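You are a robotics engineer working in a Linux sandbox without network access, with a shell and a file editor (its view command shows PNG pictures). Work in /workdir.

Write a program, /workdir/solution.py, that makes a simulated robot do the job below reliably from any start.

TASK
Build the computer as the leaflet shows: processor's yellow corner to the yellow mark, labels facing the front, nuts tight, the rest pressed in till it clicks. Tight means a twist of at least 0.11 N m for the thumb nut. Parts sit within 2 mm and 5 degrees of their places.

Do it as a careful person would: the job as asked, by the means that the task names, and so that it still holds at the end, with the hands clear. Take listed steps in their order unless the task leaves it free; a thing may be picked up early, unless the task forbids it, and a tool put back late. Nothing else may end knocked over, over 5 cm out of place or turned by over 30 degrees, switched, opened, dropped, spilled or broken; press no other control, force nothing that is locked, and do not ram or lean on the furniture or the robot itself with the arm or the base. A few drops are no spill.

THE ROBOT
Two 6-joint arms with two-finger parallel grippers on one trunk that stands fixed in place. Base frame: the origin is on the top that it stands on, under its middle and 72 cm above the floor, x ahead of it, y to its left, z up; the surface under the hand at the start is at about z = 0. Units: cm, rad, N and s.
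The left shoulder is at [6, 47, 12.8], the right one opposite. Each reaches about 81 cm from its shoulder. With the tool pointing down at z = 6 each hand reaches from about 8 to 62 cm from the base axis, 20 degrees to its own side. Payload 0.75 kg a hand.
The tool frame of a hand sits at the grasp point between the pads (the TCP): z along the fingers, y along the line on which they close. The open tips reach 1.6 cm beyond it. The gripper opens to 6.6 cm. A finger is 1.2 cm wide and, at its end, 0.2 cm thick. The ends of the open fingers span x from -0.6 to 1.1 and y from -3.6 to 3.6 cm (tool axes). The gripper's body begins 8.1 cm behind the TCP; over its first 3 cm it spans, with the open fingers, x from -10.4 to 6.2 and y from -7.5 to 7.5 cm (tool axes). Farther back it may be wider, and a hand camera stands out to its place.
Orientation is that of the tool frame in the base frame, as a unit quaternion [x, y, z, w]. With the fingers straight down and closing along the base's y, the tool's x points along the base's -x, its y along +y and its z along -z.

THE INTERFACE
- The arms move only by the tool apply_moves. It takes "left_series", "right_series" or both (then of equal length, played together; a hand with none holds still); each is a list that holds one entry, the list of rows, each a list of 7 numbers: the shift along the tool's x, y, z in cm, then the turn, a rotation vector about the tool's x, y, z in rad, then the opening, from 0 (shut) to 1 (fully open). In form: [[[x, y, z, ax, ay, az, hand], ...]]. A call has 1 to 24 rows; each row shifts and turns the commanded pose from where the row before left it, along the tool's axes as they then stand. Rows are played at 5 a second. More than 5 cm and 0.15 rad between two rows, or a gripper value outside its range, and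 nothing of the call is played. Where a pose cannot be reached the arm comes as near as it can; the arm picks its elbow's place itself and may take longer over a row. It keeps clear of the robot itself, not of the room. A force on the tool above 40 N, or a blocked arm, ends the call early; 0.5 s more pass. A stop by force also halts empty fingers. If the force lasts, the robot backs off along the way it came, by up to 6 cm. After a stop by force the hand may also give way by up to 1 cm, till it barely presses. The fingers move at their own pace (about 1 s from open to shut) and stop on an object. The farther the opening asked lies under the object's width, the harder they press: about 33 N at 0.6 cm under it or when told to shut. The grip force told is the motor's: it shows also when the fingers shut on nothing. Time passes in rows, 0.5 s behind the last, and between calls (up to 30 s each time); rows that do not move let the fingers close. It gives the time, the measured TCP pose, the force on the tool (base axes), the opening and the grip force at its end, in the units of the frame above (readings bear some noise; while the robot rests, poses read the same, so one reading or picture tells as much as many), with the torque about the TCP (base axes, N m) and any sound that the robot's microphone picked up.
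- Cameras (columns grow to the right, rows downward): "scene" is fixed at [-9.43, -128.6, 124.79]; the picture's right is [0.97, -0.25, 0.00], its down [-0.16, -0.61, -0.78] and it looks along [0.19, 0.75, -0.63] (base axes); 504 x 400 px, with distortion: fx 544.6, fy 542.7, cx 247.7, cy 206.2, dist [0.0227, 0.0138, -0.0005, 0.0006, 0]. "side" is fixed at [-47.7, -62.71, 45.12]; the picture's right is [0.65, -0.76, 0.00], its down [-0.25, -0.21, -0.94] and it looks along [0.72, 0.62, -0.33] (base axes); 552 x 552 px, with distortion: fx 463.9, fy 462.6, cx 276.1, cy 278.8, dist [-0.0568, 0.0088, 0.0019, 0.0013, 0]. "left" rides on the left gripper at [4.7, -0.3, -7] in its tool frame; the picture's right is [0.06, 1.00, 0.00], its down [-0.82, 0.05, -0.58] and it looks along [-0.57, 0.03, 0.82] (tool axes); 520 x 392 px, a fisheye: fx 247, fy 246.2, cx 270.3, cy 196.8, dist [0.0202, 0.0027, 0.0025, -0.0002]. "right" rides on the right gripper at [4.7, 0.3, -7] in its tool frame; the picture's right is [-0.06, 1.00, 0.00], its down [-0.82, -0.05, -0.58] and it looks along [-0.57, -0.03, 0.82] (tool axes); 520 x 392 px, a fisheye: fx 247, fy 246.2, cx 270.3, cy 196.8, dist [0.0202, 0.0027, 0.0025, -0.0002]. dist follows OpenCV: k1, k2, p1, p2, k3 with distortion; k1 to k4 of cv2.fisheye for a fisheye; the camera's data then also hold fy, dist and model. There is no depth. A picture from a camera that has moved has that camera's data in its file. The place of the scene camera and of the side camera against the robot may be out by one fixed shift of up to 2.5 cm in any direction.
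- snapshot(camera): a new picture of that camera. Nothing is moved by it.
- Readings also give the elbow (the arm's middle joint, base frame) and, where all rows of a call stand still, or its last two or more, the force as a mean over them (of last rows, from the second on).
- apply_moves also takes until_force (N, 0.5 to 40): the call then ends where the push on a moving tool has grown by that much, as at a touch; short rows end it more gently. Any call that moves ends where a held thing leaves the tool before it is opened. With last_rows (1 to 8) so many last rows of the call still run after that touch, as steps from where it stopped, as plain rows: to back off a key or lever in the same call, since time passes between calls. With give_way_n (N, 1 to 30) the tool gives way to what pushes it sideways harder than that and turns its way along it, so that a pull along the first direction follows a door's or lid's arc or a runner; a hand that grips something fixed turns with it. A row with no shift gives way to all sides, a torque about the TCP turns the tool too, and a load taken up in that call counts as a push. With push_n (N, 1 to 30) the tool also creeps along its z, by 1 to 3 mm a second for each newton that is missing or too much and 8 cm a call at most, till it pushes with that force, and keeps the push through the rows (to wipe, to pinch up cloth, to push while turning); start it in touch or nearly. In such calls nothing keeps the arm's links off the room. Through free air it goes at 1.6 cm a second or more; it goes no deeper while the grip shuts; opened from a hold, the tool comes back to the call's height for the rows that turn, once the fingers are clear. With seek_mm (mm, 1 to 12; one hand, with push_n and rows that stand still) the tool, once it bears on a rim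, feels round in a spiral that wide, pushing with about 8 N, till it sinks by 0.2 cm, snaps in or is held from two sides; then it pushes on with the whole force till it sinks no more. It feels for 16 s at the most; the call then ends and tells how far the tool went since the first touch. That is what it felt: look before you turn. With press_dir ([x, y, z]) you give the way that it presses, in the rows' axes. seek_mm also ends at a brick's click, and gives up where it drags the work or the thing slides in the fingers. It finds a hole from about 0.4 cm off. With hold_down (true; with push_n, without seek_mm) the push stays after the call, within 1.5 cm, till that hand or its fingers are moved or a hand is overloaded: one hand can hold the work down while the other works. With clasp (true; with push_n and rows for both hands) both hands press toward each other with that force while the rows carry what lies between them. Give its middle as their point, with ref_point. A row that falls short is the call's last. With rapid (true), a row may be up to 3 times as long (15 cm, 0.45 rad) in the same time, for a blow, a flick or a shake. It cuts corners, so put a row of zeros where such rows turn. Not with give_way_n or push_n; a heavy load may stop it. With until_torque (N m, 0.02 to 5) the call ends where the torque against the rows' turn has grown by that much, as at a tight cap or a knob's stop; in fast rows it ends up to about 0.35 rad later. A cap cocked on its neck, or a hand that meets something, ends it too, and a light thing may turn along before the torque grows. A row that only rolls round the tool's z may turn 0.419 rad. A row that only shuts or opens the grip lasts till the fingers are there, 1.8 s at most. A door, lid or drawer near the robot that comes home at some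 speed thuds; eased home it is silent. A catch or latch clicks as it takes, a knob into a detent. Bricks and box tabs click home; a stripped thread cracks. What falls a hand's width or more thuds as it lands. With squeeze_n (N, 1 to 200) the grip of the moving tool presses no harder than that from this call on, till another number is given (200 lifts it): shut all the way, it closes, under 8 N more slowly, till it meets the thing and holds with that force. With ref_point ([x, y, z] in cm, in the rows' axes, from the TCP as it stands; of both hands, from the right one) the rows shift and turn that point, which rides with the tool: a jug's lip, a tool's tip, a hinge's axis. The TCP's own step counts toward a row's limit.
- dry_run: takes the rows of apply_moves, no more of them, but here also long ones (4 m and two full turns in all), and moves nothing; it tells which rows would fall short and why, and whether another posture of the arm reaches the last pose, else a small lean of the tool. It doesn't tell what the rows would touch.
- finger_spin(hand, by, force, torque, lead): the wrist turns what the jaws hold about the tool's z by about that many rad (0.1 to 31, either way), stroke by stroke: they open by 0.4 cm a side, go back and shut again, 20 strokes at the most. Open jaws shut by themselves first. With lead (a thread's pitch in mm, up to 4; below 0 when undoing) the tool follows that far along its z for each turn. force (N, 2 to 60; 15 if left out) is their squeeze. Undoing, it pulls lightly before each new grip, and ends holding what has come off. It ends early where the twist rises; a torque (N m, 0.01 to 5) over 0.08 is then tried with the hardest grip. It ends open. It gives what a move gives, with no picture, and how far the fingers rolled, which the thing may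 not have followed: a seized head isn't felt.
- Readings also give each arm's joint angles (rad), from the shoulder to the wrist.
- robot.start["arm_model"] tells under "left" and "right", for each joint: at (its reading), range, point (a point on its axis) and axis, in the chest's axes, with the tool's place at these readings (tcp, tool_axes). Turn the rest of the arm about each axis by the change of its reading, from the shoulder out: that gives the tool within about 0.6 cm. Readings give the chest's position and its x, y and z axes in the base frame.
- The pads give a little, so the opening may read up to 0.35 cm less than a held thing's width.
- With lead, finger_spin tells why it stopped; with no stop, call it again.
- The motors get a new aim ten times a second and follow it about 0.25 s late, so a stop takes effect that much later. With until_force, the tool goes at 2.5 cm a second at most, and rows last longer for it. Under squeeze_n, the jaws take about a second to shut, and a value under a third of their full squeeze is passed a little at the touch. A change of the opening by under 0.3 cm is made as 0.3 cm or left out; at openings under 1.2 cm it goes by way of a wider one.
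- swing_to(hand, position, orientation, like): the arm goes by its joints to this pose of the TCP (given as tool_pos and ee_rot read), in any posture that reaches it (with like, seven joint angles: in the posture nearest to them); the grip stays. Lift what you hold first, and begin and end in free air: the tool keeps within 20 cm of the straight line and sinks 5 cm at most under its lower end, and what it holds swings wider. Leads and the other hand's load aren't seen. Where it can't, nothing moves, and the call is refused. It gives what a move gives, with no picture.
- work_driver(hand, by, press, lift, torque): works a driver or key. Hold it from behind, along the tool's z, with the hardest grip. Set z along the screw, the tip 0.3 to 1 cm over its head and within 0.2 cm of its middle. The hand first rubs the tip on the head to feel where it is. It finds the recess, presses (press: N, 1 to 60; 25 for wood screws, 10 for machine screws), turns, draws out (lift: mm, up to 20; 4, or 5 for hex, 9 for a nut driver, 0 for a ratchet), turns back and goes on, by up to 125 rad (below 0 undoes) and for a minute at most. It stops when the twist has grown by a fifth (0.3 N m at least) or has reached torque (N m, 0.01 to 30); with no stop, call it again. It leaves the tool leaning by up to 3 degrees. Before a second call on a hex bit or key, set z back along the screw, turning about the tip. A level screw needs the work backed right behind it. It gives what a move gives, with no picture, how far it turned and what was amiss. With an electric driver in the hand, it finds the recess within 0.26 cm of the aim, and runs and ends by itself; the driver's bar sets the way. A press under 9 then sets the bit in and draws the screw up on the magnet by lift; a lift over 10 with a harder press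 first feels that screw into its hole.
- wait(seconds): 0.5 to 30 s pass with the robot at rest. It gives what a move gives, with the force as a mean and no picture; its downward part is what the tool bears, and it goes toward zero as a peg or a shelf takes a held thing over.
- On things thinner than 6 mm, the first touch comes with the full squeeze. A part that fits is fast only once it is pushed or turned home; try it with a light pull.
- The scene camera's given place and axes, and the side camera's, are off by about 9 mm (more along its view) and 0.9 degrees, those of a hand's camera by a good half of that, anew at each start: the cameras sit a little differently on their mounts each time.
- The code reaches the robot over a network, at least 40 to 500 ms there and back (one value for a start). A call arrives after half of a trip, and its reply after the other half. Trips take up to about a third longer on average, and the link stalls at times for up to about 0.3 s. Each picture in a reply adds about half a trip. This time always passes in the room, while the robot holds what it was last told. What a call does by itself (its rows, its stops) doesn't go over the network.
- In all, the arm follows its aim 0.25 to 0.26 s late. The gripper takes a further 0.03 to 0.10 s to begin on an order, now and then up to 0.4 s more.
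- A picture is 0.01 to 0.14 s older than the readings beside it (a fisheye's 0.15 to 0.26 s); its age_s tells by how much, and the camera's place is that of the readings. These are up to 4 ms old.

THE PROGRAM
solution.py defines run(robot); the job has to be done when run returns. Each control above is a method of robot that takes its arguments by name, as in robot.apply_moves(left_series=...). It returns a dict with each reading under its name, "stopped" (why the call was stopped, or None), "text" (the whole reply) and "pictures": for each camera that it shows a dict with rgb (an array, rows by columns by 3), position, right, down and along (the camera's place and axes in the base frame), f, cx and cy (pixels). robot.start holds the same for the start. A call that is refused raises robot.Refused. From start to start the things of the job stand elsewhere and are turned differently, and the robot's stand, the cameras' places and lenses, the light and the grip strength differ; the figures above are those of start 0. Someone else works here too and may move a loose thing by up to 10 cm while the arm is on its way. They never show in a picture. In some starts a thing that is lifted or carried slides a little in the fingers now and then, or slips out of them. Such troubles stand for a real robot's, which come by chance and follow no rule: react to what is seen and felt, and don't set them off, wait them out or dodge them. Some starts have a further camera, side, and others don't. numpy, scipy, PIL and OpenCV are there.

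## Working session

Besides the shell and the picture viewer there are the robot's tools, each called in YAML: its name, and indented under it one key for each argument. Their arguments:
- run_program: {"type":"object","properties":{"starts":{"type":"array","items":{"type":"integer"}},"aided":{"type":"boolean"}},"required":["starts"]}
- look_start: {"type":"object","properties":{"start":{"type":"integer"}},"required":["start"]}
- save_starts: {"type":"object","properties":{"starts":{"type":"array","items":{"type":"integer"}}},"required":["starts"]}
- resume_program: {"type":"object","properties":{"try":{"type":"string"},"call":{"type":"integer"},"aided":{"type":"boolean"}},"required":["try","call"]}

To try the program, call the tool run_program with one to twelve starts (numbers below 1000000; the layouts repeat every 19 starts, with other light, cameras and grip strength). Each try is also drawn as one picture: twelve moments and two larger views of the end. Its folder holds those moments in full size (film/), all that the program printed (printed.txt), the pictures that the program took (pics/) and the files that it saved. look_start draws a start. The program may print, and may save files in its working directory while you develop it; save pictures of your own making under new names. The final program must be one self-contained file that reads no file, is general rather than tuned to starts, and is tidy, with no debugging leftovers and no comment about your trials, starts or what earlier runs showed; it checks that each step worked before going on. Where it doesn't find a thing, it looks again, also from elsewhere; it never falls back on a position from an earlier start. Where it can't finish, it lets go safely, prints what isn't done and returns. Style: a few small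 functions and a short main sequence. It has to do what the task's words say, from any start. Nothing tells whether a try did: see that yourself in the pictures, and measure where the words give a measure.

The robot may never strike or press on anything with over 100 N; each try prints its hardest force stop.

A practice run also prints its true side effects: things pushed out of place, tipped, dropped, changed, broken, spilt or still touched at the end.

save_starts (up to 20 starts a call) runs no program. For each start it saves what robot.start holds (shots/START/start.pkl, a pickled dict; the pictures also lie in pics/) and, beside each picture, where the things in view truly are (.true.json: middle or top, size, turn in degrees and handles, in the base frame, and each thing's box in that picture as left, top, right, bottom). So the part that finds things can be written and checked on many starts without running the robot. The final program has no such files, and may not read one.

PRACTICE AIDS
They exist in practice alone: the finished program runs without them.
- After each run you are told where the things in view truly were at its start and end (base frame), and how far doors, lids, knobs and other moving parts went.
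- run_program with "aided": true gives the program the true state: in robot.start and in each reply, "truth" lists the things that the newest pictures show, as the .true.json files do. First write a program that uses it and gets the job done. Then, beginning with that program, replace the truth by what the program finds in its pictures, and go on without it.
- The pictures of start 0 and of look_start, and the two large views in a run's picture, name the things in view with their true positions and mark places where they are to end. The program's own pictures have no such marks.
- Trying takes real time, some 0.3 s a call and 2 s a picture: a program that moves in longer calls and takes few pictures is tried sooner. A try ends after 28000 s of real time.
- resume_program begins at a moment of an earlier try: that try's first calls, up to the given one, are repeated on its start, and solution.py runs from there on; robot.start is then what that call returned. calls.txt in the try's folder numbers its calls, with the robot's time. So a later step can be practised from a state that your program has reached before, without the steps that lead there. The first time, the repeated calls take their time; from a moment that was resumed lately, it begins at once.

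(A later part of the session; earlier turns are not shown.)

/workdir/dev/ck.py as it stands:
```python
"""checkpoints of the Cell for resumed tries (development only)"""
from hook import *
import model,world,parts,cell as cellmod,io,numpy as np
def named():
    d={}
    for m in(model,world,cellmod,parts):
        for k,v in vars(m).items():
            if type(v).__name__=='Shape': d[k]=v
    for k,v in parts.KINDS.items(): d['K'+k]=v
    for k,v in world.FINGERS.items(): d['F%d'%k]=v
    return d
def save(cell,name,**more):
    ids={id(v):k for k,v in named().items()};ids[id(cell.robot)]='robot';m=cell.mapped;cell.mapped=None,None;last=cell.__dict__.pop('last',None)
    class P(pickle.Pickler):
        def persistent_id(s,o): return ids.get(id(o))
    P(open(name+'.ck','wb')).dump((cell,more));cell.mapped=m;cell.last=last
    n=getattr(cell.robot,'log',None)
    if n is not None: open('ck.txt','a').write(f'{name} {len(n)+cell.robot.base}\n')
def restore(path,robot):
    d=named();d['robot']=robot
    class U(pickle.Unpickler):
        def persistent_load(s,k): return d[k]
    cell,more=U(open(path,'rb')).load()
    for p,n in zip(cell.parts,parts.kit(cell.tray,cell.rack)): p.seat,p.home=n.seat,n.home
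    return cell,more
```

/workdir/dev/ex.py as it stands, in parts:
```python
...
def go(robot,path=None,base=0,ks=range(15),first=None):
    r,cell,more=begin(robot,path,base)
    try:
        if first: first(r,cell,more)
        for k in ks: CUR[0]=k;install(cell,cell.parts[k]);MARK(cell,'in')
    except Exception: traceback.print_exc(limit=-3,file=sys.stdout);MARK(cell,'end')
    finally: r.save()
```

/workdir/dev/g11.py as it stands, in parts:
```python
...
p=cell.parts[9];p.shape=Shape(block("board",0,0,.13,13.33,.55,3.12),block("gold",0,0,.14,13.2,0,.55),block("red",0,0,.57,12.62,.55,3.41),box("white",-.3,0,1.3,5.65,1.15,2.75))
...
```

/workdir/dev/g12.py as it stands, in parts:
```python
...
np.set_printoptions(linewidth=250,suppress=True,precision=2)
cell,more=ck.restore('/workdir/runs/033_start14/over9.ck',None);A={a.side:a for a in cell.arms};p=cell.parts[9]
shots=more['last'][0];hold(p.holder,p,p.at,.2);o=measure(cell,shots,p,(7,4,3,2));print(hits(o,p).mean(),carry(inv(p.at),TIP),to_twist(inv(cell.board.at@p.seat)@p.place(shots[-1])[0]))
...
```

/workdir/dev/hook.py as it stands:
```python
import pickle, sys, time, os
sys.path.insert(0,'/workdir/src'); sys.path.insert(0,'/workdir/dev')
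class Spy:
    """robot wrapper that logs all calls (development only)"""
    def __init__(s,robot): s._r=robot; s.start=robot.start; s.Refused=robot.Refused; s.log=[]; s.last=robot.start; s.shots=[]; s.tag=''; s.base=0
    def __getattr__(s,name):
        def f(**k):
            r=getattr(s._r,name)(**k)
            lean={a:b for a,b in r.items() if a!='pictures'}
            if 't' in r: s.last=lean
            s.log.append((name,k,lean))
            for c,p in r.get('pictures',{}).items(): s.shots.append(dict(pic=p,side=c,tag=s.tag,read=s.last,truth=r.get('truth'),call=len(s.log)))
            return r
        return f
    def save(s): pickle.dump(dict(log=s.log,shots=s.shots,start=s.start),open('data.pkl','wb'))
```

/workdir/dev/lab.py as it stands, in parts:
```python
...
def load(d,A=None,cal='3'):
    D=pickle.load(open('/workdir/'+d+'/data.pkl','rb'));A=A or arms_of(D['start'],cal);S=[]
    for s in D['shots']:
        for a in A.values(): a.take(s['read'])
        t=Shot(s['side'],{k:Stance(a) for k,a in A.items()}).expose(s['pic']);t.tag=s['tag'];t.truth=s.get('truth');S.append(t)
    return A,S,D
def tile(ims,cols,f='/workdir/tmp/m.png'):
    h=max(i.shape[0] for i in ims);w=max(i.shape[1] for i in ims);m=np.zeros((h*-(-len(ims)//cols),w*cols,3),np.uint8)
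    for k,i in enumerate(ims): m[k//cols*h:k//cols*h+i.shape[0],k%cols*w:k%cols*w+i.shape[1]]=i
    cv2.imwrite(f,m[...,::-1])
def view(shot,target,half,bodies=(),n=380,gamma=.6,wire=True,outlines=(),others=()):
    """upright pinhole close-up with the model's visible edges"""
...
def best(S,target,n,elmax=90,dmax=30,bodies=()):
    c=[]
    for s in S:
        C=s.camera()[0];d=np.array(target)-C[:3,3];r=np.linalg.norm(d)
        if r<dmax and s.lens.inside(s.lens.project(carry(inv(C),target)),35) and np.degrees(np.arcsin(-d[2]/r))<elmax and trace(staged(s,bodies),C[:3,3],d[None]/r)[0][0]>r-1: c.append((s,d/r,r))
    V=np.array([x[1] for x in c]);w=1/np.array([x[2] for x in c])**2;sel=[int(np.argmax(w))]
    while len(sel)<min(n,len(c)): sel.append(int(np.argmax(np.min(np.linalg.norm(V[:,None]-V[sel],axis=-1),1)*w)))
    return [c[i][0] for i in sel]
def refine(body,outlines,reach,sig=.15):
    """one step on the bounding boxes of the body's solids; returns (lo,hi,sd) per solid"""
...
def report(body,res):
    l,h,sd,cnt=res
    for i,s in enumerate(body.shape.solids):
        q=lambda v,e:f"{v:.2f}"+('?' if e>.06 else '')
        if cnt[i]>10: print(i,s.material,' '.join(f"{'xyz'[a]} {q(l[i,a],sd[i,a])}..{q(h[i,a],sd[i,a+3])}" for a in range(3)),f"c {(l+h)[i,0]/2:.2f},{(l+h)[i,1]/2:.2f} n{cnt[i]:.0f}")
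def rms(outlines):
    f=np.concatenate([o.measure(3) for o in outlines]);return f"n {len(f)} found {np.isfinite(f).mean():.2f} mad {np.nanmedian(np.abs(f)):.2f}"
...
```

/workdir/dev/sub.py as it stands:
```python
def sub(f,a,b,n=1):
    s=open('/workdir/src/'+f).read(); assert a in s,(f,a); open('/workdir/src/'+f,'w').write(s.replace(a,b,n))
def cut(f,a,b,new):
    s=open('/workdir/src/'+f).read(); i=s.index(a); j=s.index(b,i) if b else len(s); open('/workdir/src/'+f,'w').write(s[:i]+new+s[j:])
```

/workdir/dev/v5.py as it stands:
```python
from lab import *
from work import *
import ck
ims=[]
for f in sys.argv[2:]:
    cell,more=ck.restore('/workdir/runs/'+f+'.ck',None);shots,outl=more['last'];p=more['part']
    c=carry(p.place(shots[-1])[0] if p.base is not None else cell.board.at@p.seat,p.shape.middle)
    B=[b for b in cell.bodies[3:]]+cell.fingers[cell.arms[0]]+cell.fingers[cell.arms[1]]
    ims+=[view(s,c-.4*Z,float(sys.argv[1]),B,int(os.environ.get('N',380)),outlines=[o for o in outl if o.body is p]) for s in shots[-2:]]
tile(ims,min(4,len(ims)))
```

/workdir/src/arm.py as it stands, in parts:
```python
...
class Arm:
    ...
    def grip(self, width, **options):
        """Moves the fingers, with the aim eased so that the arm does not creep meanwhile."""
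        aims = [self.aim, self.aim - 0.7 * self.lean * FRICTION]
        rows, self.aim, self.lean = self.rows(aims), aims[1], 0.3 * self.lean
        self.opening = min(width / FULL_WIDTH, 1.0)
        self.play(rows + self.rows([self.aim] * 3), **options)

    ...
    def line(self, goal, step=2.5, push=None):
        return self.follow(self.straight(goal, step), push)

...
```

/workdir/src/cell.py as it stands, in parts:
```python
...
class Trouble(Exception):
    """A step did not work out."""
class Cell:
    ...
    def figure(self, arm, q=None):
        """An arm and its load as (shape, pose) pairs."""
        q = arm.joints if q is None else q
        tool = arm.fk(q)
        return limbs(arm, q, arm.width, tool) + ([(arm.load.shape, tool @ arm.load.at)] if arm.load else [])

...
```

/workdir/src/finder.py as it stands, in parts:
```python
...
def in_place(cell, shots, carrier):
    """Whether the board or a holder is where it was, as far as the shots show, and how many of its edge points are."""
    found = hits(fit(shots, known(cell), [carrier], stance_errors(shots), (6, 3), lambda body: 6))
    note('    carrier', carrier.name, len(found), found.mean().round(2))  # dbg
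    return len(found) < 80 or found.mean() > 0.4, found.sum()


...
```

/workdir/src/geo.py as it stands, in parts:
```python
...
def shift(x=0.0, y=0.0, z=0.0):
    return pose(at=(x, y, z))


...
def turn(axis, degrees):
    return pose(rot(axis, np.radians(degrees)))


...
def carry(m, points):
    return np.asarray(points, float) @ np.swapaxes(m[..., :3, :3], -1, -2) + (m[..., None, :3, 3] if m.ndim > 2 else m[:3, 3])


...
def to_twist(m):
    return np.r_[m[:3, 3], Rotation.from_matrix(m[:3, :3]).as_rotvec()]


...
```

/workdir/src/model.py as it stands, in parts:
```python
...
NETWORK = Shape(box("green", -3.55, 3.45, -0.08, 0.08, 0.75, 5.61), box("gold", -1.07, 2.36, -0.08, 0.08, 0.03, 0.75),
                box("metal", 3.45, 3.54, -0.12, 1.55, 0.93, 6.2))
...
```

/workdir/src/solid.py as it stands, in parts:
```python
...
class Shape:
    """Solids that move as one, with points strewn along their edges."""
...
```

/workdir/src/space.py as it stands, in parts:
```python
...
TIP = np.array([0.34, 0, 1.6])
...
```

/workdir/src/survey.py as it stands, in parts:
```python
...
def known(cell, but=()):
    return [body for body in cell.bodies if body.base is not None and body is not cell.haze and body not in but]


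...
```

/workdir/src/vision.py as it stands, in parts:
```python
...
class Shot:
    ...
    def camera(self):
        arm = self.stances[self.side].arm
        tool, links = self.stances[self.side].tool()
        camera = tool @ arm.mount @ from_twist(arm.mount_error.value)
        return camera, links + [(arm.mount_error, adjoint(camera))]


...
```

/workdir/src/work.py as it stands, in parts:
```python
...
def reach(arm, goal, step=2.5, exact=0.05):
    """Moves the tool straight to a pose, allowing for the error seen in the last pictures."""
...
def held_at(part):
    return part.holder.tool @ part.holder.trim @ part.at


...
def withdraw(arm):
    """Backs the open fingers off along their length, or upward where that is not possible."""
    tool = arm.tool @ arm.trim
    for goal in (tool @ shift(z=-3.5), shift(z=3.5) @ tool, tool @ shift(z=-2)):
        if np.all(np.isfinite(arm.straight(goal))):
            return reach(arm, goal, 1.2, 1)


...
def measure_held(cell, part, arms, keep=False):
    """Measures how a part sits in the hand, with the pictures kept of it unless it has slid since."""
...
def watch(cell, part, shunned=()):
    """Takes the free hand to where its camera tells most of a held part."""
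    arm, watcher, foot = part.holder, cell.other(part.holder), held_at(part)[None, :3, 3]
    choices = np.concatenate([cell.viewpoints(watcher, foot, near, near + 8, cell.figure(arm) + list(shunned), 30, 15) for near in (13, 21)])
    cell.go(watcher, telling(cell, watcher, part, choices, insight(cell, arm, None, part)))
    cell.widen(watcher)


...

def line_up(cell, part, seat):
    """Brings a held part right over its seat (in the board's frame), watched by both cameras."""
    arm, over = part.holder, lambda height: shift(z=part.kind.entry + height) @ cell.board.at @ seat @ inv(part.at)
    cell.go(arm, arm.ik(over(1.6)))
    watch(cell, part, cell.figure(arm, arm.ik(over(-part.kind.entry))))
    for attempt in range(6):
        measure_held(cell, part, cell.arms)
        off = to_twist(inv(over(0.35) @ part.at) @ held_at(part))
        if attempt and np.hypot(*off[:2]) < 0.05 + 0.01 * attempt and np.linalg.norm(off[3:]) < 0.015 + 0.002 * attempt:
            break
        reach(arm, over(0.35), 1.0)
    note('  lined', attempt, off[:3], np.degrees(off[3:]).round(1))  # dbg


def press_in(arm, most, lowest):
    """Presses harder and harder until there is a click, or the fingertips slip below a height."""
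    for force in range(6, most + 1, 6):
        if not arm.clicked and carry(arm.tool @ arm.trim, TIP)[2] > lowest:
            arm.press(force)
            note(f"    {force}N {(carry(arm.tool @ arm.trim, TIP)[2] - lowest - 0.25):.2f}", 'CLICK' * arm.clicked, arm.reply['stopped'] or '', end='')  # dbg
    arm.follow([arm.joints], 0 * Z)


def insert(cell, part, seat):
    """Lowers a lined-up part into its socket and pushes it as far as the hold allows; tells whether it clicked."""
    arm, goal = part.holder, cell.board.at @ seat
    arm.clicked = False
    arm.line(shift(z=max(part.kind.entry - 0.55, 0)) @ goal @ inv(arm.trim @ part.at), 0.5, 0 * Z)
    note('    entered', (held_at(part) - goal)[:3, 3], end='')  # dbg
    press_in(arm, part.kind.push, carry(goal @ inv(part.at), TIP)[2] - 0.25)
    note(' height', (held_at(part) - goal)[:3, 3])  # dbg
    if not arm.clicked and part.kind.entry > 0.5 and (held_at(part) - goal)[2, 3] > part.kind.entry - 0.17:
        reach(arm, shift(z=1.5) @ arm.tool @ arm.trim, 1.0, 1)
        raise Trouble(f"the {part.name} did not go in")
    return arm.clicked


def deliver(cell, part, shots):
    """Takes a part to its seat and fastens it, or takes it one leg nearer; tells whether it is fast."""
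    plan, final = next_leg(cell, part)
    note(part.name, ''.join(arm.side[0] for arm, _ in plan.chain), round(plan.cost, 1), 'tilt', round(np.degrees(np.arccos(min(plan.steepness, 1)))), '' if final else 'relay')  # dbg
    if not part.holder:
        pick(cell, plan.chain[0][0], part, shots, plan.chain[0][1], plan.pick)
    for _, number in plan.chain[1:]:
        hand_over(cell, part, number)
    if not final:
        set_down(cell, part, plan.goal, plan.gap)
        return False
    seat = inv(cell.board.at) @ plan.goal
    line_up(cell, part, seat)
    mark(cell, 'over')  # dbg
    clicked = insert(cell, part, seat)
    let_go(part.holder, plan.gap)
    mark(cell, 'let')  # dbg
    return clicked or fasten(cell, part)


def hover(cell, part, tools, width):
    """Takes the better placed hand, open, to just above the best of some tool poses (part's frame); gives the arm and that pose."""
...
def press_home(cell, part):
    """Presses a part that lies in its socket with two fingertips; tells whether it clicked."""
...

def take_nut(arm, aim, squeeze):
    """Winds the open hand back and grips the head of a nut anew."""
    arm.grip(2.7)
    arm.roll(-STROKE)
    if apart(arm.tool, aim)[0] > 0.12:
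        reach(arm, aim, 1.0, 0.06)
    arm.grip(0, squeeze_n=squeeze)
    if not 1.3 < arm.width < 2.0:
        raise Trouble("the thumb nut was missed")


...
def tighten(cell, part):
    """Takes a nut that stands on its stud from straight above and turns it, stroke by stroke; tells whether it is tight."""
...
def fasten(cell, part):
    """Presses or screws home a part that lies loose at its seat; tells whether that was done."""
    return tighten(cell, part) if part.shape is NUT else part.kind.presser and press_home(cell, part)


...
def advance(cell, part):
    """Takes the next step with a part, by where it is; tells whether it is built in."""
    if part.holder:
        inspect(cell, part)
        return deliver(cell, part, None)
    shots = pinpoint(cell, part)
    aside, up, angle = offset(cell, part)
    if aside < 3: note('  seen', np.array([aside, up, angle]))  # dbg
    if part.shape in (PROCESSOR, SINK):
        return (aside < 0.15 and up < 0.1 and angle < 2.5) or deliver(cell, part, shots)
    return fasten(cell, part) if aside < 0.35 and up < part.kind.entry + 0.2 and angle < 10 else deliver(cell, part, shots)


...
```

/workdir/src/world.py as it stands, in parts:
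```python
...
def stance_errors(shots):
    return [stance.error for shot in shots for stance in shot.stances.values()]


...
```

```bash
cd /workdir/dev; cat > /tmp/e.py <<'EOF'
from sub import *
cut('work.py','def line_up(','def press_in(','''def line_up(cell, part, seat, height):
    """Brings a held part to a height right over its seat (in the board's frame), watched by both cameras."""
    for attempt in range(6):
        measure_held(cell, part, cell.arms)
        goal = shift(z=height) @ cell.board.at @ seat
        off = to_twist(inv(goal) @ held_at(part))
        if attempt and np.hypot(*off[:2]) < 0.05 + 0.01 * attempt and np.linalg.norm(off[3:]) < 0.015 + 0.002 * attempt:
            break
        reach(part.holder, goal @ inv(part.at), 1.0)
    note('  lined', attempt, off[:3], np.degrees(off[3:]).round(1))  # dbg


def approach(cell, part, seat):
    """Takes a held part to the mouth of its socket, with the other hand's camera beside it."""
    arm, tool = part.holder, cell.board.at @ seat @ inv(part.at)
    cell.go(arm, arm.ik(shift(z=part.kind.entry + 1.6) @ tool))
    watch(cell, part, cell.figure(arm, arm.ik(tool)))
    line_up(cell, part, seat, part.kind.entry + 0.35)
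    if part.shape is MEMORY:
        line_up(cell, part, seat, 0.8)


''')
cut('work.py','def insert(','def deliver(','''def insert(cell, part, seat):
    """Lowers a lined-up part into its socket and pushes it as far as the hold allows; tells whether it clicked."""
    arm, goal = part.holder, cell.board.at @ seat
    arm.clicked = False
    arm.line(shift(z=0.3 if part.shape is MEMORY else max(part.kind.entry - 0.55, 0)) @ goal @ inv(arm.trim @ part.at), 0.5, 0 * Z)
    note('    entered', (held_at(part) - goal)[:3, 3], end='')  # dbg
    press_in(arm, part.kind.push, carry(goal @ inv(part.at), TIP)[2] - 0.25)
    note(' height', (held_at(part) - goal)[:3, 3])  # dbg
    if not arm.clicked and part.kind.entry > 0.5:
        measure_held(cell, part, cell.arms)  # dbg
        off = to_twist(inv(cell.board.at @ seat) @ held_at(part)); note('    after', off[:3], np.degrees(off[3:]).round(1))  # dbg
    if not arm.clicked and part.kind.entry > 0.5 and (held_at(part) - goal)[2, 3] > part.kind.entry - 0.17:
        reach(arm, shift(z=1.5) @ arm.tool @ arm.trim, 1.0, 1)
        raise Trouble(f"the {part.name} did not go in")
    return arm.clicked


''')
sub('work.py','    line_up(cell, part, seat)\n    mark','    approach(cell, part, seat)\n    mark')
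sub('work.py','def take_nut(','''def press_ends(cell, part):
    """Grips a memory stick low down at either end in turn and presses on that end; tells whether it clicked."""
    for y in (5.2, -5.2):
        arm, aim = hover(cell, part, shift(y=y, z=1.2) @ turn(2, 90) @ DOWN @ TWOFOLD @ shift(*-TIP), 0.57)
        arm.grip(1.6)
        reach(arm, aim, 1.0, 0.07)
        arm.grip(0)
        arm.clicked = False
        press_in(arm, 24, part.seat[2, 3] + 0.8)
        note(' end')  # dbg
        arm.grip(1.6)
        withdraw(arm)
        if arm.clicked:
            return True
    return False


def take_nut(''')
sub('work.py','''    return tighten(cell, part) if part.shape is NUT else part.kind.presser and press_home(cell, part)''','''    if part.shape in (PROCESSOR, SINK):
        return False
    return {NUT: tighten, MEMORY: press_ends}.get(part.shape, press_home)(cell, part)''')
sub('finder.py',"    note('    carrier', carrier.name, len(found), found.mean().round(2))  # dbg\n","    found.mean() < .6 and len(found) >= 80 and note('    carrier', carrier.name, len(found), found.mean().round(2))  # dbg\n")
EOF
python /tmp/e.py; cat > ../solution.py <<'EOF'
import sys; sys.path.insert(0,'/workdir/dev')
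from ex import *
def run(robot): go(robot,ks=range(9,15))
EOF
```

```text
Traceback (most recent call last):
  File "/tmp/e.py", line 1, in <module>
    from sub import *
ModuleNotFoundError: No module named 'sub'
```

run_program:
  starts: [3]

```text
start 3: the program ran to its end; ended at 664 s after 286 calls; force stops 4, the hardest at 44 N; side effects: none; picture: runs/035_start3/film.png
truly, at the start (base frame, cm): processor middle [27.3, -19.5, 1.5], turned -10.0 degrees; heat sink middle [8.0, -21.2, 1.7], turned 41.0 degrees; thumb nut middle [33.3, -17.5, 2.6], turned -90.0 degrees; thumb nut middle [33.3, -21.0, 2.6], turned -90.0 degrees; thumb nut middle [33.3, -24.5, 2.6], turned -90.0 degrees; thumb nut middle [33.3, -28.0, 2.6], turned -90.0 degrees; cooling fan middle [58.5, -23.3, 0.8], turned 94.0 degrees; memory stick middle [30.5, 35.3, 2.3], turned -19.0 degrees; memory stick middle [29.1, 31.0, 2.3], turned -19.0 degrees; graphics card middle [33.7, 44.9, 4.1], turned -109.0 degrees; network card middle [26.8, 42.2, 1.0], turned -51.0 degrees; disk drive middle [37.3, -32.0, 5.6], turned -90.0 degrees; disk drive middle [41.9, -32.0, 5.6], turned -90.0 degrees; coin cell middle [27.2, -24.3, 1.5], turned -90.0 degrees; beeper middle [22.6, -38.6, 0.6], turned 93.0 degrees; mainboard frame middle [33.8, 4.0, 2.5], turned -90.0 degrees
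truly, at the end (base frame, cm): processor middle [27.3, -19.5, 1.5], turned -10.0 degrees; heat sink middle [8.0, -21.2, 1.7], turned 41.0 degrees; thumb nut middle [33.3, -17.5, 2.6], turned -90.0 degrees; thumb nut middle [33.3, -21.0, 2.6], turned -90.0 degrees; thumb nut middle [33.3, -24.5, 2.6], turned -90.0 degrees; thumb nut middle [33.3, -28.0, 2.6], turned -90.0 degrees; cooling fan middle [58.5, -23.3, 0.8], turned 94.0 degrees; memory stick middle [26.6, 5.1, 3.9], turned -90.0 degrees; memory stick middle [28.7, 5.1, 3.9], turned -90.0 degrees; graphics card middle [34.5, 44.9, 4.1], turned -109.0 degrees; network card middle [28.7, 41.7, 1.3], turned -56.0 degrees; disk drive middle [37.3, -32.0, 5.6], turned -90.0 degrees; disk drive middle [41.9, -32.0, 5.6], turned -90.0 degrees; coin cell middle [27.2, -24.3, 1.5], turned -90.0 degrees; beeper middle [22.6, -38.6, 0.6], turned 93.0 degrees; card holder middle [32.2, 38.0, 1.3], turned -109.0 degrees
[]
memory stick l 0.0 tilt 0 
    carrier rack 36 0.81
    held 171 176 [ 0.   -0.02  2.24] [-1.15  0.02 -0.01]
  lined 2 [-0.   -0.05  0.09] [ 0.1  0.2 -0.1]
    entered [ 0.   -0.01  0.97]    6N 0.68      12N 0.45      18N 0.40   height [ 0.17 -0.04  0.4 ]
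    6N 0.50      12N 0.50      18N 0.06 CLICK  pressed
memory stick l 0.4 tilt 0 
    carrier rack 40 0.82
    held 170 178 [0.   0.07 2.2 ] [-0.98  0.02 -0.01]
  lined 2 [ 0.05 -0.04  0.13] [-0.3 -0.3 -0. ]
    entered [ 0.09 -0.15  1.14]    6N 0.95      12N 0.95      18N 0.95   height [ 0.19 -0.11  0.95]
    6N 0.53      12N 0.53      18N -0.01 CLICK  pressed
network card lrl 15.4 tilt 0 
    blocked 1 0.12401821855785267 0.24073115989594196 [ 0.1  -0.15  0.16] stopped in row 2 (left hand): the force on the tool passed its limit at 40 N (the readings are from after the stop); the commanded pose is now the measured one
network card: trying again, as the left hand was held up
network card lrl 15.9 tilt 10 
    blocked 3 0.28412979588649057 0.502487931184396 [ 0.37 -0.04  0.34] stopped in row 2 (left hand): the force on the tool passed its limit at 43 N (the readings are from after the stop); the commanded pose is now the measured one
network card: trying again, as the left hand was held up
network card lrl 15.6 tilt 0 
    blocked 3 0.22883296515657525 0.45572050236435657 [ 0.32 -0.06  0.32] stopped in row 2 (left hand): the force on the tool passed its limit at 40 N (the readings are from after the stop); the commanded pose is now the measured one
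network card: trying again, as the left hand was held up
network card lrl 15.7 tilt 0 
    blocked 1 0.3218588218887808 0.4243018559057704 [ 0.15 -0.12  0.38] stopped in row 2 (left hand): the force on the tool passed its limit at 44 N (the readings are from after the stop); the commanded pose is now the measured one
network card: trying again, as the left hand was held up
Traceback (most recent call last):
  File "/workdir/dev/ex.py", line 25, in go
    for k in ks: CUR[0]=k;install(cell,cell.parts[k]);MARK(cell,'in')
                          ~~~~~~~^^^^^^^^^^^^^^^^^^^^
  File "/workdir/src/work.py", line 380, in install
    raise Trouble(f"the {part.name} could not be built in")
cell.Trouble: the network card could not be built in
```

```bash
cd /workdir/dev; cat ../runs/035_start3/ck.txt | tr '\n' ' '; cat lab.py; python v5.py 6 035_start3/trouble11 035_start3/trouble11b
```

```text
survey 90 over9 130 let9 137 in9 151 over10 197 let10 204 in10 217 trouble11 233 trouble11b 252 trouble11c 270 trouble11d 286 end11 286 """offline tools: load logged shots as Shot objects, overlays, geometry refinement"""
import sys;sys.path.insert(0,'/workdir/dev')
from hook import *
from space import *
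import os
CAL3=dict(left=([-0.82,-0.05,-0.13,2.7,0.42,0.],[0.24,-0.07,0.28,*np.radians([0.24,0.34,-0.16])]),right=([-1.17,0.14,-0.39,1.08,2.39,-0.71],[0.2,-0.07,-0.18,*np.radians([-0.28,0.94,-1.14])]))
def arms_of(start,cal=None):
    class F: pass
    F.start=start;A={s:Arm(F,s) for s in('left','right')}
    if cal=='3':
        if os.path.exists('/workdir/dev/cal3.pkl'):
            c=pickle.load(open('/workdir/dev/cal3.pkl','rb'))
            for s,a in A.items(): a.offset.value,a.mount,a.mount_error.value,a.footing.value=(list(c[s])+[np.zeros(6)])[:4]
        else:
            for s,a in A.items(): a.offset.value=np.radians(CAL3[s][0])*a.signs;a.mount_error.value=np.array(CAL3[s][1])
    return A
def load(d,A=None,cal='3'):
    D=pickle.load(open('/workdir/'+d+'/data.pkl','rb'));A=A or arms_of(D['start'],cal);S=[]
    for s in D['shots']:
        for a in A.values(): a.take(s['read'])
        t=Shot(s['side'],{k:Stance(a) for k,a in A.items()}).expose(s['pic']);t.tag=s['tag'];t.truth=s.get('truth');S.append(t)
    return A,S,D
def tile(ims,cols,f='/workdir/tmp/m.png'):
    h=max(i.shape[0] for i in ims);w=max(i.shape[1] for i in ims);m=np.zeros((h*-(-len(ims)//cols),w*cols,3),np.uint8)
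    for k,i in enumerate(ims): m[k//cols*h:k//cols*h+i.shape[0],k%cols*w:k%cols*w+i.shape[1]]=i
    cv2.imwrite(f,m[...,::-1])
def view(shot,target,half,bodies=(),n=380,gamma=.6,wire=True,outlines=(),others=()):
    """upright pinhole close-up with the model's visible edges"""
    C=shot.camera()[0];target=np.array(target,float);d=target-C[:3,3];r=np.linalg.norm(d);d/=r;u=unit(np.cross(d,Z+[1e-3,0,0]));v=np.cross(d,u)
    i,j=np.meshgrid(*[np.linspace(-half,half,n)]*2);P=target+i[...,None]*u+j[...,None]*v
    im=cv2.remap(shot.rgb,shot.lens.project(carry(inv(C),P)),None,cv2.INTER_CUBIC);im=np.ascontiguousarray((255*(np.clip(im,0,255)/255.)**gamma).astype(np.uint8))
    def dots(W,col,rad=0):
        q=W-C[:3,3];ok=q@d>.1;q=q[ok];xy=(np.c_[q@u,q@v]*r/(q@d)[:,None]+half)/(2*half)*(n-1)
        for x,y in np.round(xy).astype(int):
            if 0<=x<n and 0<=y<n: cv2.circle(im,(int(x),int(y)),rad,col,-1)
    if wire:
        placed=[(b.shape,b.place(shot)[0]) for b in [*bodies,*others] if getattr(b,'base',0) is not None]
        for b in bodies:
            if getattr(b,'base',0) is None: continue
            W=[]
            for s in b.shape.solids:
                for (p,q),nn in s.edges:
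                    if nn[0]@nn[1]<.9: W.append(np.linspace(p,q,int(np.linalg.norm(p-q)/(half*2/n*5))+2))
            W=carry(b.place(shot)[0],np.concatenate(W));q=W-C[:3,3];far=np.linalg.norm(q,axis=1)
            dots(W[trace(placed,C[:3,3],q/far[:,None])[0]>far-.03],(255,0,255))
    for o in outlines:
        if o.shot is shot:
            f=o.measure(3);p,a=o.in_camera();ok=np.isfinite(f)
            dots(carry(C,p[~ok]),(255,0,0),1);dots(carry(C,(p+a*f[:,None]*np.linalg.norm(p,axis=1)[:,None]/shot.lens.focus)[ok]),(0,255,255),1)
    cv2.putText(im,f"az{np.degrees(np.arctan2(-d[1],-d[0])):.0f} el{np.degrees(np.arcsin(-d[2])):.0f} r{r:.0f}",(2,12),0,.45,(255,255,0),1);return im
def best(S,target,n,elmax=90,dmax=30,bodies=()):
    c=[]
    for s in S:
        C=s.camera()[0];d=np.array(target)-C[:3,3];r=np.linalg.norm(d)
        if r<dmax and s.lens.inside(s.lens.project(carry(inv(C),target)),35) and np.degrees(np.arcsin(-d[2]/r))<elmax and trace(staged(s,bodies),C[:3,3],d[None]/r)[0][0]>r-1: c.append((s,d/r,r))
    V=np.array([x[1] for x in c]);w=1/np.array([x[2] for x in c])**2;sel=[int(np.argmax(w))]
    while len(sel)<min(n,len(c)): sel.append(int(np.argmax(np.min(np.linalg.norm(V[:,None]-V[sel],axis=-1),1)*w)))
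    return [c[i][0] for i in sel]
def refine(body,outlines,reach,sig=.15):
    """one step on the bounding boxes of the body's solids; returns (lo,hi,sd) per solid"""
    sol=body.shape.solids;n=len(sol);H=np.tile(np.eye(6)/sig**2,(n,1,1));B=np.zeros((n,6));cnt=np.zeros(n)
    lo=np.array([s.points.min(0) for s in sol]);hi=np.array([s.points.max(0) for s in sol])
    for o in outlines:
        if o.body is not body: continue
        f,sl=o.measure(reach),o.slopes();ok=np.isfinite(f);k=o.marks[ok,12].astype(int);g=sl[ok,:3]@body.place(o.shot)[0][:3,:3];f=f[ok]
        t=(o.marks[ok,:3]-lo[k])/(hi-lo)[k];J=np.c_[g*(1-t),g*t];w=1/(1+(f/(.4*reach))**2)**2*.3
        np.add.at(H,k,w[:,None,None]*J[:,:,None]*J[:,None]);np.add.at(B,k,(w*f)[:,None]*J);np.add.at(cnt,k,1)
    d=np.linalg.solve(H,B[...,None])[...,0];sd=np.sqrt(np.diagonal(np.linalg.inv(H),axis1=1,axis2=2))
    l2,h2=lo+d[:,:3],hi+d[:,3:];thin=h2-l2<.01;m=(l2+h2)/2;l2=np.where(thin,m-.005,l2);h2=np.where(thin,m+.005,h2)
    body.shape=Shape(*[Solid(s.material,l2[i]+(s.points-lo[i])/(hi-lo)[i]*(h2-l2)[i]) for i,s in enumerate(sol)])
    return l2,h2,sd,cnt
def report(body,res):
    l,h,sd,cnt=res
    for i,s in enumerate(body.shape.solids):
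        q=lambda v,e:f"{v:.2f}"+('?' if e>.06 else '')
        if cnt[i]>10: print(i,s.material,' '.join(f"{'xyz'[a]} {q(l[i,a],sd[i,a])}..{q(h[i,a],sd[i,a+3])}" for a in range(3)),f"c {(l+h)[i,0]/2:.2f},{(l+h)[i,1]/2:.2f} n{cnt[i]:.0f}")
def rms(outlines):
    f=np.concatenate([o.measure(3) for o in outlines]);return f"n {len(f)} found {np.isfinite(f).mean():.2f} mad {np.nanmedian(np.abs(f)):.2f}"
def savecal(A): pickle.dump({s:(a.offset.value,a.mount,a.mount_error.value,a.footing.value) for s,a in A.items()},open('/workdir/dev/cal3.pkl','wb'))
def showcal(A):
    for a in A.values(): print(np.degrees(a.offset.value).round(2),a.footing.value[:3].round(2),a.mount_error.value[:3].round(3),np.degrees(a.mount_error.value[3:]).round(2))
def recell(run):
    """a Cell calibrated on the logged board shots of a run; and all its shots"""
    import survey
    D=pickle.load(open('/workdir/'+run+'/data.pkl','rb'))
    class R: start=D['start']
    cell=survey.Cell(R);A={a.side:a for a in cell.arms};_,S,_=load(run,A);used=[]
    for side in('right','left'):
        n=0
        for s in S:
            if s.side!=side or s.tag!='board': continue
            at=cell.board.at if n>1 else survey.sight_board(cell,s)
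            if at is not None and cell.board.base is None: cell.board.put(shift(*at[:2,3])@turn(2,heading(at)),5,5,.03,.001,.001,.2);survey.furnish(cell,cell.board.at)
            if at is not None and survey.align(cell,s,at): n+=1;used.append(s);survey.calibrate(cell,used,[cell.board],(4,));survey.furnish(cell,cell.board.at)
    return cell,S,used,D
def raw(shot,bodies=(),gamma=.7):
    im=np.ascontiguousarray((255*(np.clip(shot.rgb,0,255)/255.)**gamma).astype(np.uint8));C=shot.camera()[0]
    placed=staged(shot,bodies)
    for b in bodies:
        if b.base is None or b.name in('stand','haze'): continue
        W=carry(b.place(shot)[0],b.shape.frame_points(.35));q=W-C[:3,3];far=np.linalg.norm(q,axis=1);W=W[trace(placed,C[:3,3],q/far[:,None])[0]>far-.05]
        px=shot.lens.project(carry(inv(C),W));px=px[shot.lens.inside(px)].round().astype(int);im[px[:,1],px[:,0]]=(255,0,255)
    return np.ascontiguousarray(im[::-1,::-1])
```

View /workdir/tmp/m.png

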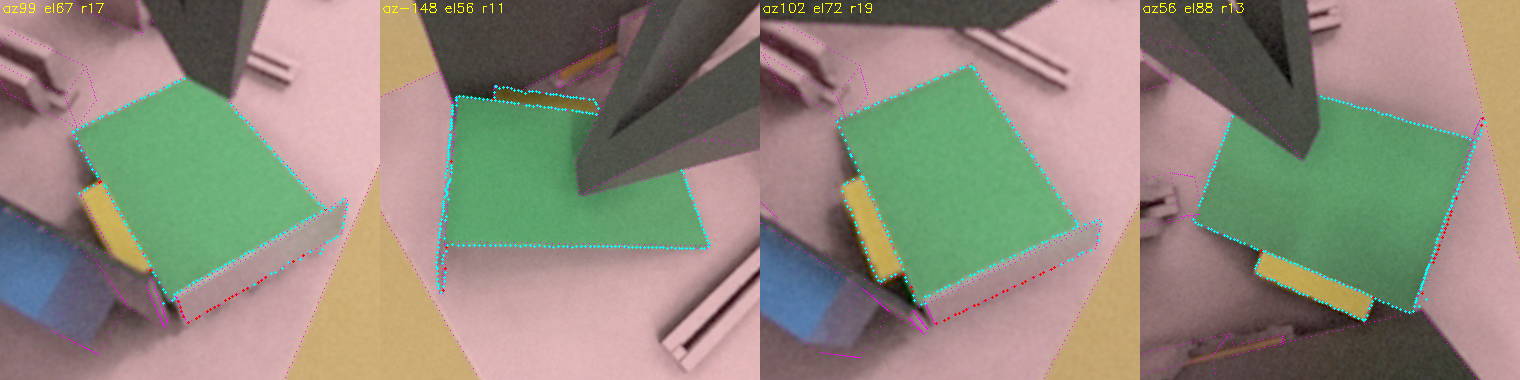

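```bash
cd /workdir/dev; cat > t10.py <<'EOF'
from lab import *
from work import *
import ck
np.set_printoptions(linewidth=250,suppress=True,precision=2)
for f in sys.argv[1:]:
    cell,more=ck.restore('/workdir/runs/'+f+'.ck',None);p=more['part'];a=cell.arms[0]
    print(f,'\n',p.at[:3],'\ncorners z',carry(p.at,[(-3.55,.08,.75),(-3.55,.08,5.6),(3.45,.08,.75),(3.5,1.55,.93),(3.5,1.55,6.2)])[:,2])
    m=inv(p.at)@a.tool@a.trim;print('tool in part',carry(m,TIP),m[:3,2],m[:3,1],'w',a.width,'tips z',[carry(a.tool@a.trim,TIP+s*Y*a.width/2) for s in(1,-1)])
EOF
python t10.py 035_start3/trouble11 035_start3/trouble11b; python - <<'EOF'
import json,glob
for k in range(19):
    T=json.load(open(f'/workdir/shots/{k}/pics/000_scene.true.json'))['things']
    print(k,[(t['centre'],t['yaw'],t['tilt'],t['foot_top_z']) for t in T if 'network' in t['name']])
EOF
```

```text
035_start3/trouble11 
 [[-0.6  -0.17 -0.78 29.15]
 [ 0.75  0.21 -0.63 44.05]
 [ 0.27 -0.96  0.01  1.65]] 
corners z [0.62 0.65 2.51 1.11 1.15]
tool in part [ 4.49 -0.68  4.04] [ 0.02  0.99 -0.17] [ 1.   -0.02 -0.02] w 1.7 tips z [array([22.92, 45.4 ,  3.8 ]), array([23.91, 44.11,  3.3 ])]
035_start3/trouble11b 
 [[-0.59 -0.16 -0.79 29.44]
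 [ 0.77  0.19 -0.61 43.9 ]
 [ 0.25 -0.97  0.01  1.61]] 
corners z [0.65 0.7  2.42 1.01 1.06]
tool in part [ 3.22 -0.49  3.31] [-0.02  0.93 -0.36] [-1.   -0.02 -0.  ] w 1.7 tips z [array([25.5 , 43.59,  2.74]), array([24.49, 44.91,  3.13])]
0 [([24.3, 41.4, 1.7], 160.0, 90, [-0.7, 4.1])]
1 [([47.6, 27.6, 0.6], 128.0, 90, [-0.8, 1.9])]
2 [([47.1, 13.7, 0.4], 89.0, 90, [-1.4, 2.1])]
3 [([26.8, 42.2, 1.0], -51.0, 90, [-0.8, 2.7])]
4 [([38.0, 36.5, 0.6], 26.0, 98, [-1.4, 2.7])]
5 [([48.5, 41.7, 0.8], 44.0, 90, [-1.3, 2.9])]
6 [([45.4, 24.2, 0.4], -76.0, 90, [-1.4, 2.1])]
7 [([21.9, 51.5, 0.4], 71.0, 90, [-1.4, 2.1])]
8 [([25.7, 48.4, 0.4], -4.0, 90, [-1.4, 2.1])]
9 [([47.1, 5.5, 0.4], 88.0, 90, [-1.4, 2.1])]
10 [([28.6, 42.2, 1.0], 158.0, 90, [-0.8, 2.7])]
11 [([30.8, 39.9, 2.9], -94.0, 32, [-0.2, 6.0])]
12 [([15.8, 19.3, 0.4], 160.0, 90, [-1.4, 2.1])]
13 [([27.5, 45.8, 0.5], 147.0, 94, [-1.4, 2.4])]
14 [([28.5, 40.5, 3.7], -65.0, 2, [0.6, 6.8])]
15 [([52.8, 23.7, 0.4], -122.0, 90, [-1.4, 2.1])]
16 [([38.8, 29.2, 1.0], 24.0, 107, [-1.3, 3.4])]
17 [([34.5, 41.4, 2.3], 125.0, 51, [-0.9, 5.5])]
18 [([18.3, 30.3, 0.9], -135.0, 90, [-1.1, 2.8])]
```

```bash
cd /workdir/dev; cat g11.py | head -40; cat > v9.py <<'EOF'
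# python v9.py run/ck partno half n  -> best logged views of a lying part, with the calibration of the checkpoint
from lab import *
from work import *
import ck
run=sys.argv[1].split('/')[0];cell,more=ck.restore('/workdir/runs/'+sys.argv[1]+'.ck',None);p=cell.parts[int(sys.argv[2])]
A={a.side:a for a in cell.arms};_,S,D=load('runs/'+run,A);S=S[int(os.environ.get('S0',0)):int(os.environ.get('S1',999))]
c=carry(p.at,p.shape.middle);print(p.at[:3].round(2))
ss=best(S,c,int(sys.argv[4]),dmax=45,bodies=[])
tile([view(s,c,float(sys.argv[3]),[p],int(os.environ.get('N',380)),wire=int(os.environ.get('W',1))) for s in ss],4)
EOF
ls ../runs/033_start14/*.ck | head -3; python v9.py 033_start14/survey 11 6 8
```

```text
from lab import *
import lab
from work import *
import ck
np.set_printoptions(linewidth=250,suppress=True,precision=2)
cell,more=ck.restore('/workdir/runs/033_start14/let9.ck',None);A={a.side:a for a in cell.arms};_,S,D=load('runs/033_start14',A)
calls=[s['call'] for s in D['shots']];G=lambda *c:[S[calls.index(x)] for x in c]
p=cell.parts[9];p.shape=Shape(block("board",0,0,.13,13.33,.55,3.12),block("gold",0,0,.14,13.2,0,.55),block("red",0,0,.57,12.62,.55,3.41),box("white",-.3,0,1.3,5.65,1.15,2.75))
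shots=G(153,156,468,471,474,477)
ev=[Evidence(s,staged(s,known(cell,[p]))) for s in shots]
t=time.time();m,at=find_anywhere(cell,ev,p,[np.array([29.5,5.1,3.2])]);print(m,at[:3],time.time()-t)
p.put(at,.5,.1,pivot=carry(at,p.shape.middle))
for r in(5,4,3,3,2,2):
    o=fit(shots,known(cell),[p,cell.board],[p.error]+stance_errors(shots),(r,));res=lab.refine(p,o,r)
report(p,res);print(rms([x for x in o if x.body is p]),carry(inv(cell.board.at),p.at[:3,3]))
tile([view(s,carry(p.at,p.shape.middle),7.5,[p,cell.board],500) for s in shots[:3]],3)
# slots seen from close by
from lab import best
t=carry(cell.board.at,(-7.8,1.1,PCB+.5));ims=[]
for y in(-5.3,.9,7.6):
    t=carry(cell.board.at,(-7.8,y,PCB+.5))
    for s in best([s for s in S],t,2,90,21,known(cell)):
        fit([s],known(cell),[cell.board],stance_errors([s]),(4,3));ims.append(view(s,t,1.5,[cell.board],260))
tile(ims,6)
../runs/033_start14/end9.ck
../runs/033_start14/let9.ck
../runs/033_start14/over9.ck
[[ 9.100e-01 -4.200e-01 -0.000e+00  2.819e+01]
 [ 4.200e-01  9.100e-01  3.000e-02  4.023e+01]
 [-1.000e-02 -3.000e-02  1.000e+00  5.600e-01]]
```

View /workdir/tmp/m.png

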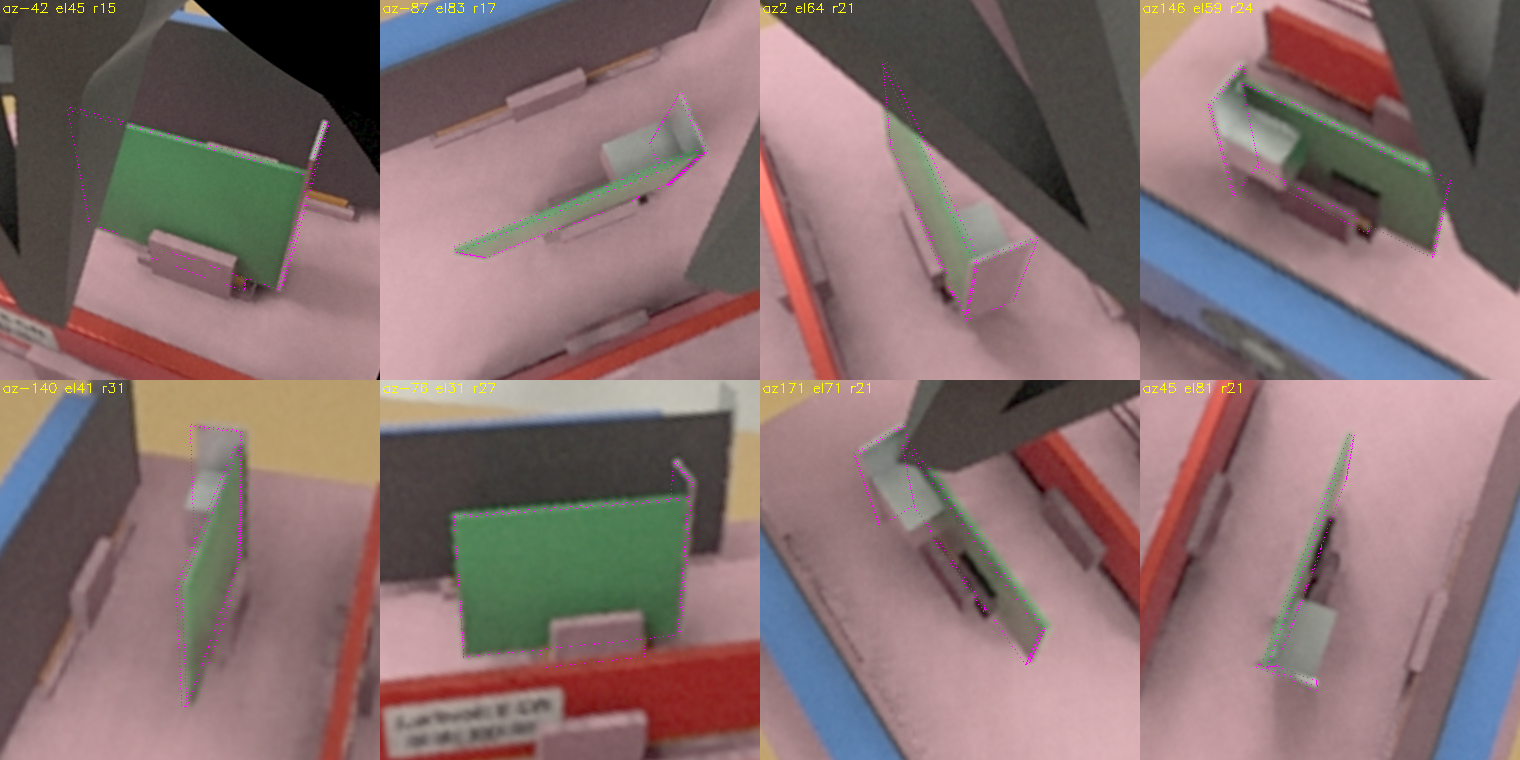

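```bash
cd /workdir/dev; cat > g13.py <<'EOF'
from lab import *
import lab
from work import *
import ck
np.set_printoptions(linewidth=250,suppress=True,precision=2)
cell,more=ck.restore('/workdir/runs/033_start14/over9.ck',None);A={a.side:a for a in cell.arms};_,S,D=load('runs/033_start14',A)
for q in cell.parts[9:11]: q.base=None
p=cell.parts[11];p.shape=Shape(*NETWORK.solids,box("metal",1.35,3.45,.08,1.43,3.2,4.7),box("black",-1.3,.3,.08,.22,1.9,3.2))
shots=best(S,carry(p.at,p.shape.middle),16,dmax=30)
p.put(p.at,.3,.05,pivot=carry(p.at,p.shape.middle))
fit(shots,known(cell),[p,cell.rack],[p.error]+stance_errors(shots),(6,4))
for r in(8,6,5,4,3,3,2,2):
    o=fit(shots,known(cell),[p,cell.rack],[p.error]+stance_errors(shots),(r,));res=lab.refine(p,o,r)
report(p,res);print(rms([x for x in o if x.body is p]))
ss=[s for s in shots if carry(inv(p.at),s.camera()[0][:3,3])[1]>2]
ims=[view(s,carry(p.at,p.shape.middle),4.5,[p],380) for s in ss[:4]]
g=cell.parts[12];ss=[s for s in best(S,carry(g.at,g.shape.middle),20,dmax=45) if carry(inv(g.at),s.camera()[0][:3,3])[1]>4]
ims+=[view(s,carry(g.at,g.shape.middle),8,[g],380) for s in ss[:4]]
tile(ims,4)
EOF
python g13.py
```

```text
0 green x -3.53..3.48 y -0.06..0.10 z 0.72..5.60 c -0.03,0.02 n522
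2 metal x 3.45..3.48 y -0.21..1.48 z 0.94?..6.39? c 3.46,0.64 n139
3 metal x 1.37..3.50? y 0.15..1.42 z 4.11?..4.48? c 2.43,0.79 n121
4 black x -1.46?..0.23? y 0.10?..0.25 z 2.32?..3.20? c -0.62,0.17 n31
n 1081 found 0.77 mad 0.28
```

View /workdir/tmp/m.png

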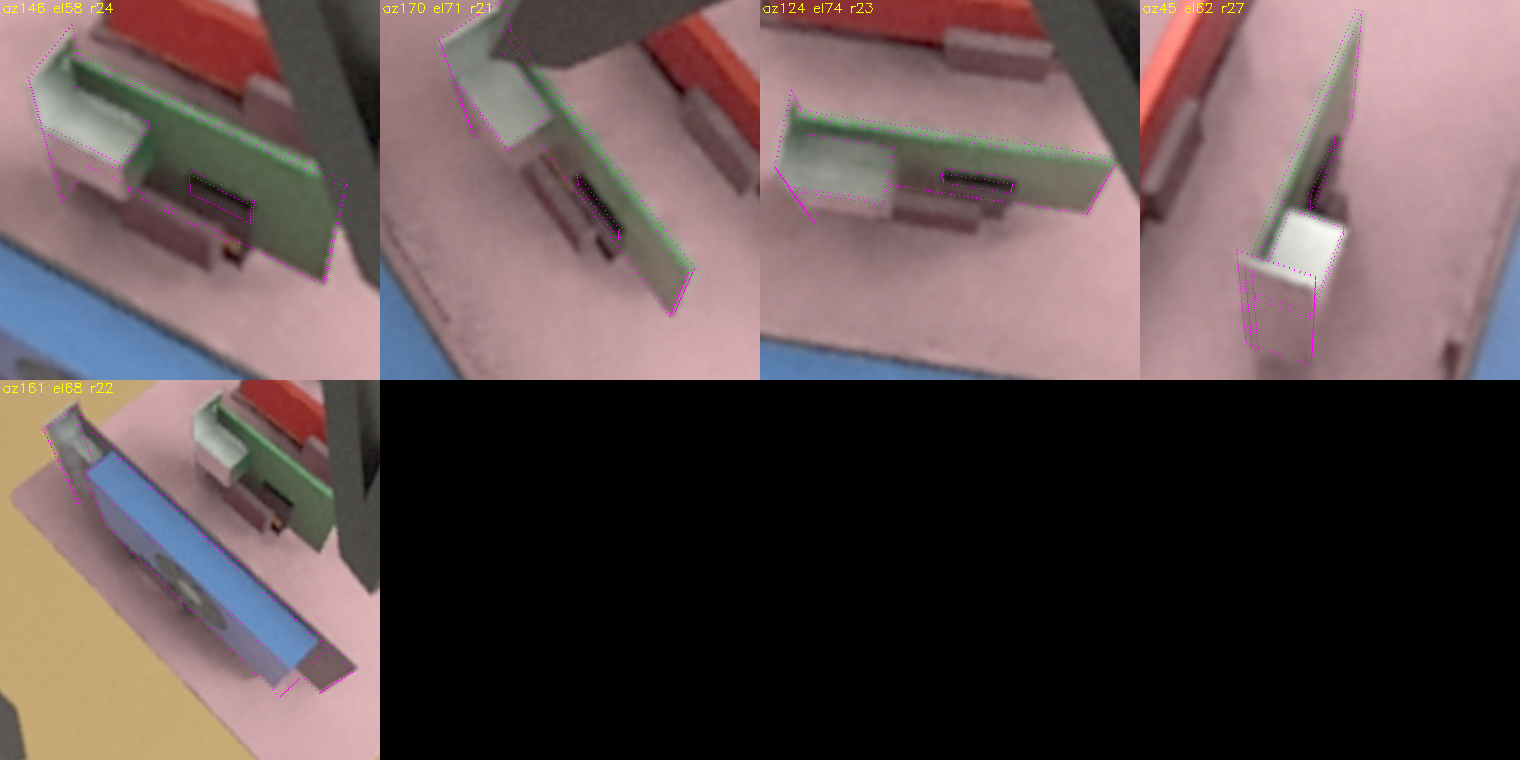

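```bash
cd /workdir/dev; cat ../src/solid.py | sed -n 1,119p | grep -n "def \|class " ; grep -n "MATERIALS\|CONTRAST" -A6 ../src/vision.py | head -40; grep -n "def frame_points" -A8 ../src/solid.py;  grep -n "def disc" -A4 ../src/solid.py
```

```text
19:class Solid:
20:    def __init__(self, material, points):
28:    def moved(self, m):
32:def box(material, x0, x1, y0, y1, z0, z1):
36:def block(material, x, y, long_x, long_y, z0, z1):
40:def prism(material, corners, z0, z1):
44:def disc(material, x, y, diameter, z0, z1):
49:class Shape:
52:    def __init__(self, *solids):
63:    def depth(self, points):
67:    def cast(self, origin, rays):
82:    def marks(self):
95:    def skin(self):
113:    def hull_points(self):
116:    def frame_points(self, step):
11:LOOKS = np.float32([np.resize(looks, (3, 5)) for looks in MATERIALS.values()])
12-TONES, SPREADS = tone(LOOKS[..., :3]), LOOKS[..., [3, 4, 4]]
13:WIDTHS = np.log(SPREADS / SPREADS[0]).sum(-1) + np.log(np.float32([[len(looks)] for looks in MATERIALS.values()]))
14-WIDTHS[INDEX["table"], 1] += 2
15-
16-
17-def misfit(tones, material):
18-    """How unlikely the tones are for a material (negative log likelihood)."""
19-    off = (((tones[..., None, :] - TONES[material]) / SPREADS[material]) ** 2).sum(-1)
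--
23:CONTRAST = ~np.eye(len(INDEX), dtype=bool) & (np.arange(len(INDEX)) > 0)
24-for one, two in (("black", "metal"), ("black", "blades"), ("grey", "metal"), ("orange", "blades"), ("board", "green"),
25-                 *[("chrome", other) for other in ("black", "metal", "grey", "board")]):
26:    CONTRAST[INDEX[one], INDEX[two]] = CONTRAST[INDEX[two], INDEX[one]] = False
27-
28-
29-class Stance:
30-    """An arm at the moment of a picture, with the small error that its calibration leaves."""
31-
32-    def __init__(self, arm, q=None):
--
97:        keep = (distance[1] > far - 0.12) & (distance[2] > far - 0.3) & (material[0] == own) & CONTRAST[own, material[2]]
98-        self.marks, self.inner, self.outer = self.marks[keep], own[keep], material[2, keep]
99-
100-    def in_camera(self):
101-        """The points, and the directions that lead out of the solid across the line of sight."""
102-        m = inv(self.shot.camera()[0]) @ self.body.place(self.shot)[0]
103-        points = carry(m, self.marks[:, :3])
116:    def frame_points(self, step):
117-        """Points along all edges, about step apart."""
118-        points = np.concatenate([np.linspace(a, b, int(np.linalg.norm(b - a) / step) + 2) for s in self.solids for (a, b), _ in s.edges])
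119-        return points[np.unique(np.round(points / step * 1.6), axis=0, return_index=True)[1]]
44:def disc(material, x, y, diameter, z0, z1):
45-    angles = np.arange(16) * np.pi / 8
46-    return prism(material, np.c_[np.cos(angles), np.sin(angles)] * diameter * 0.505 + (x, y), z0, z1)
47-
48-
```

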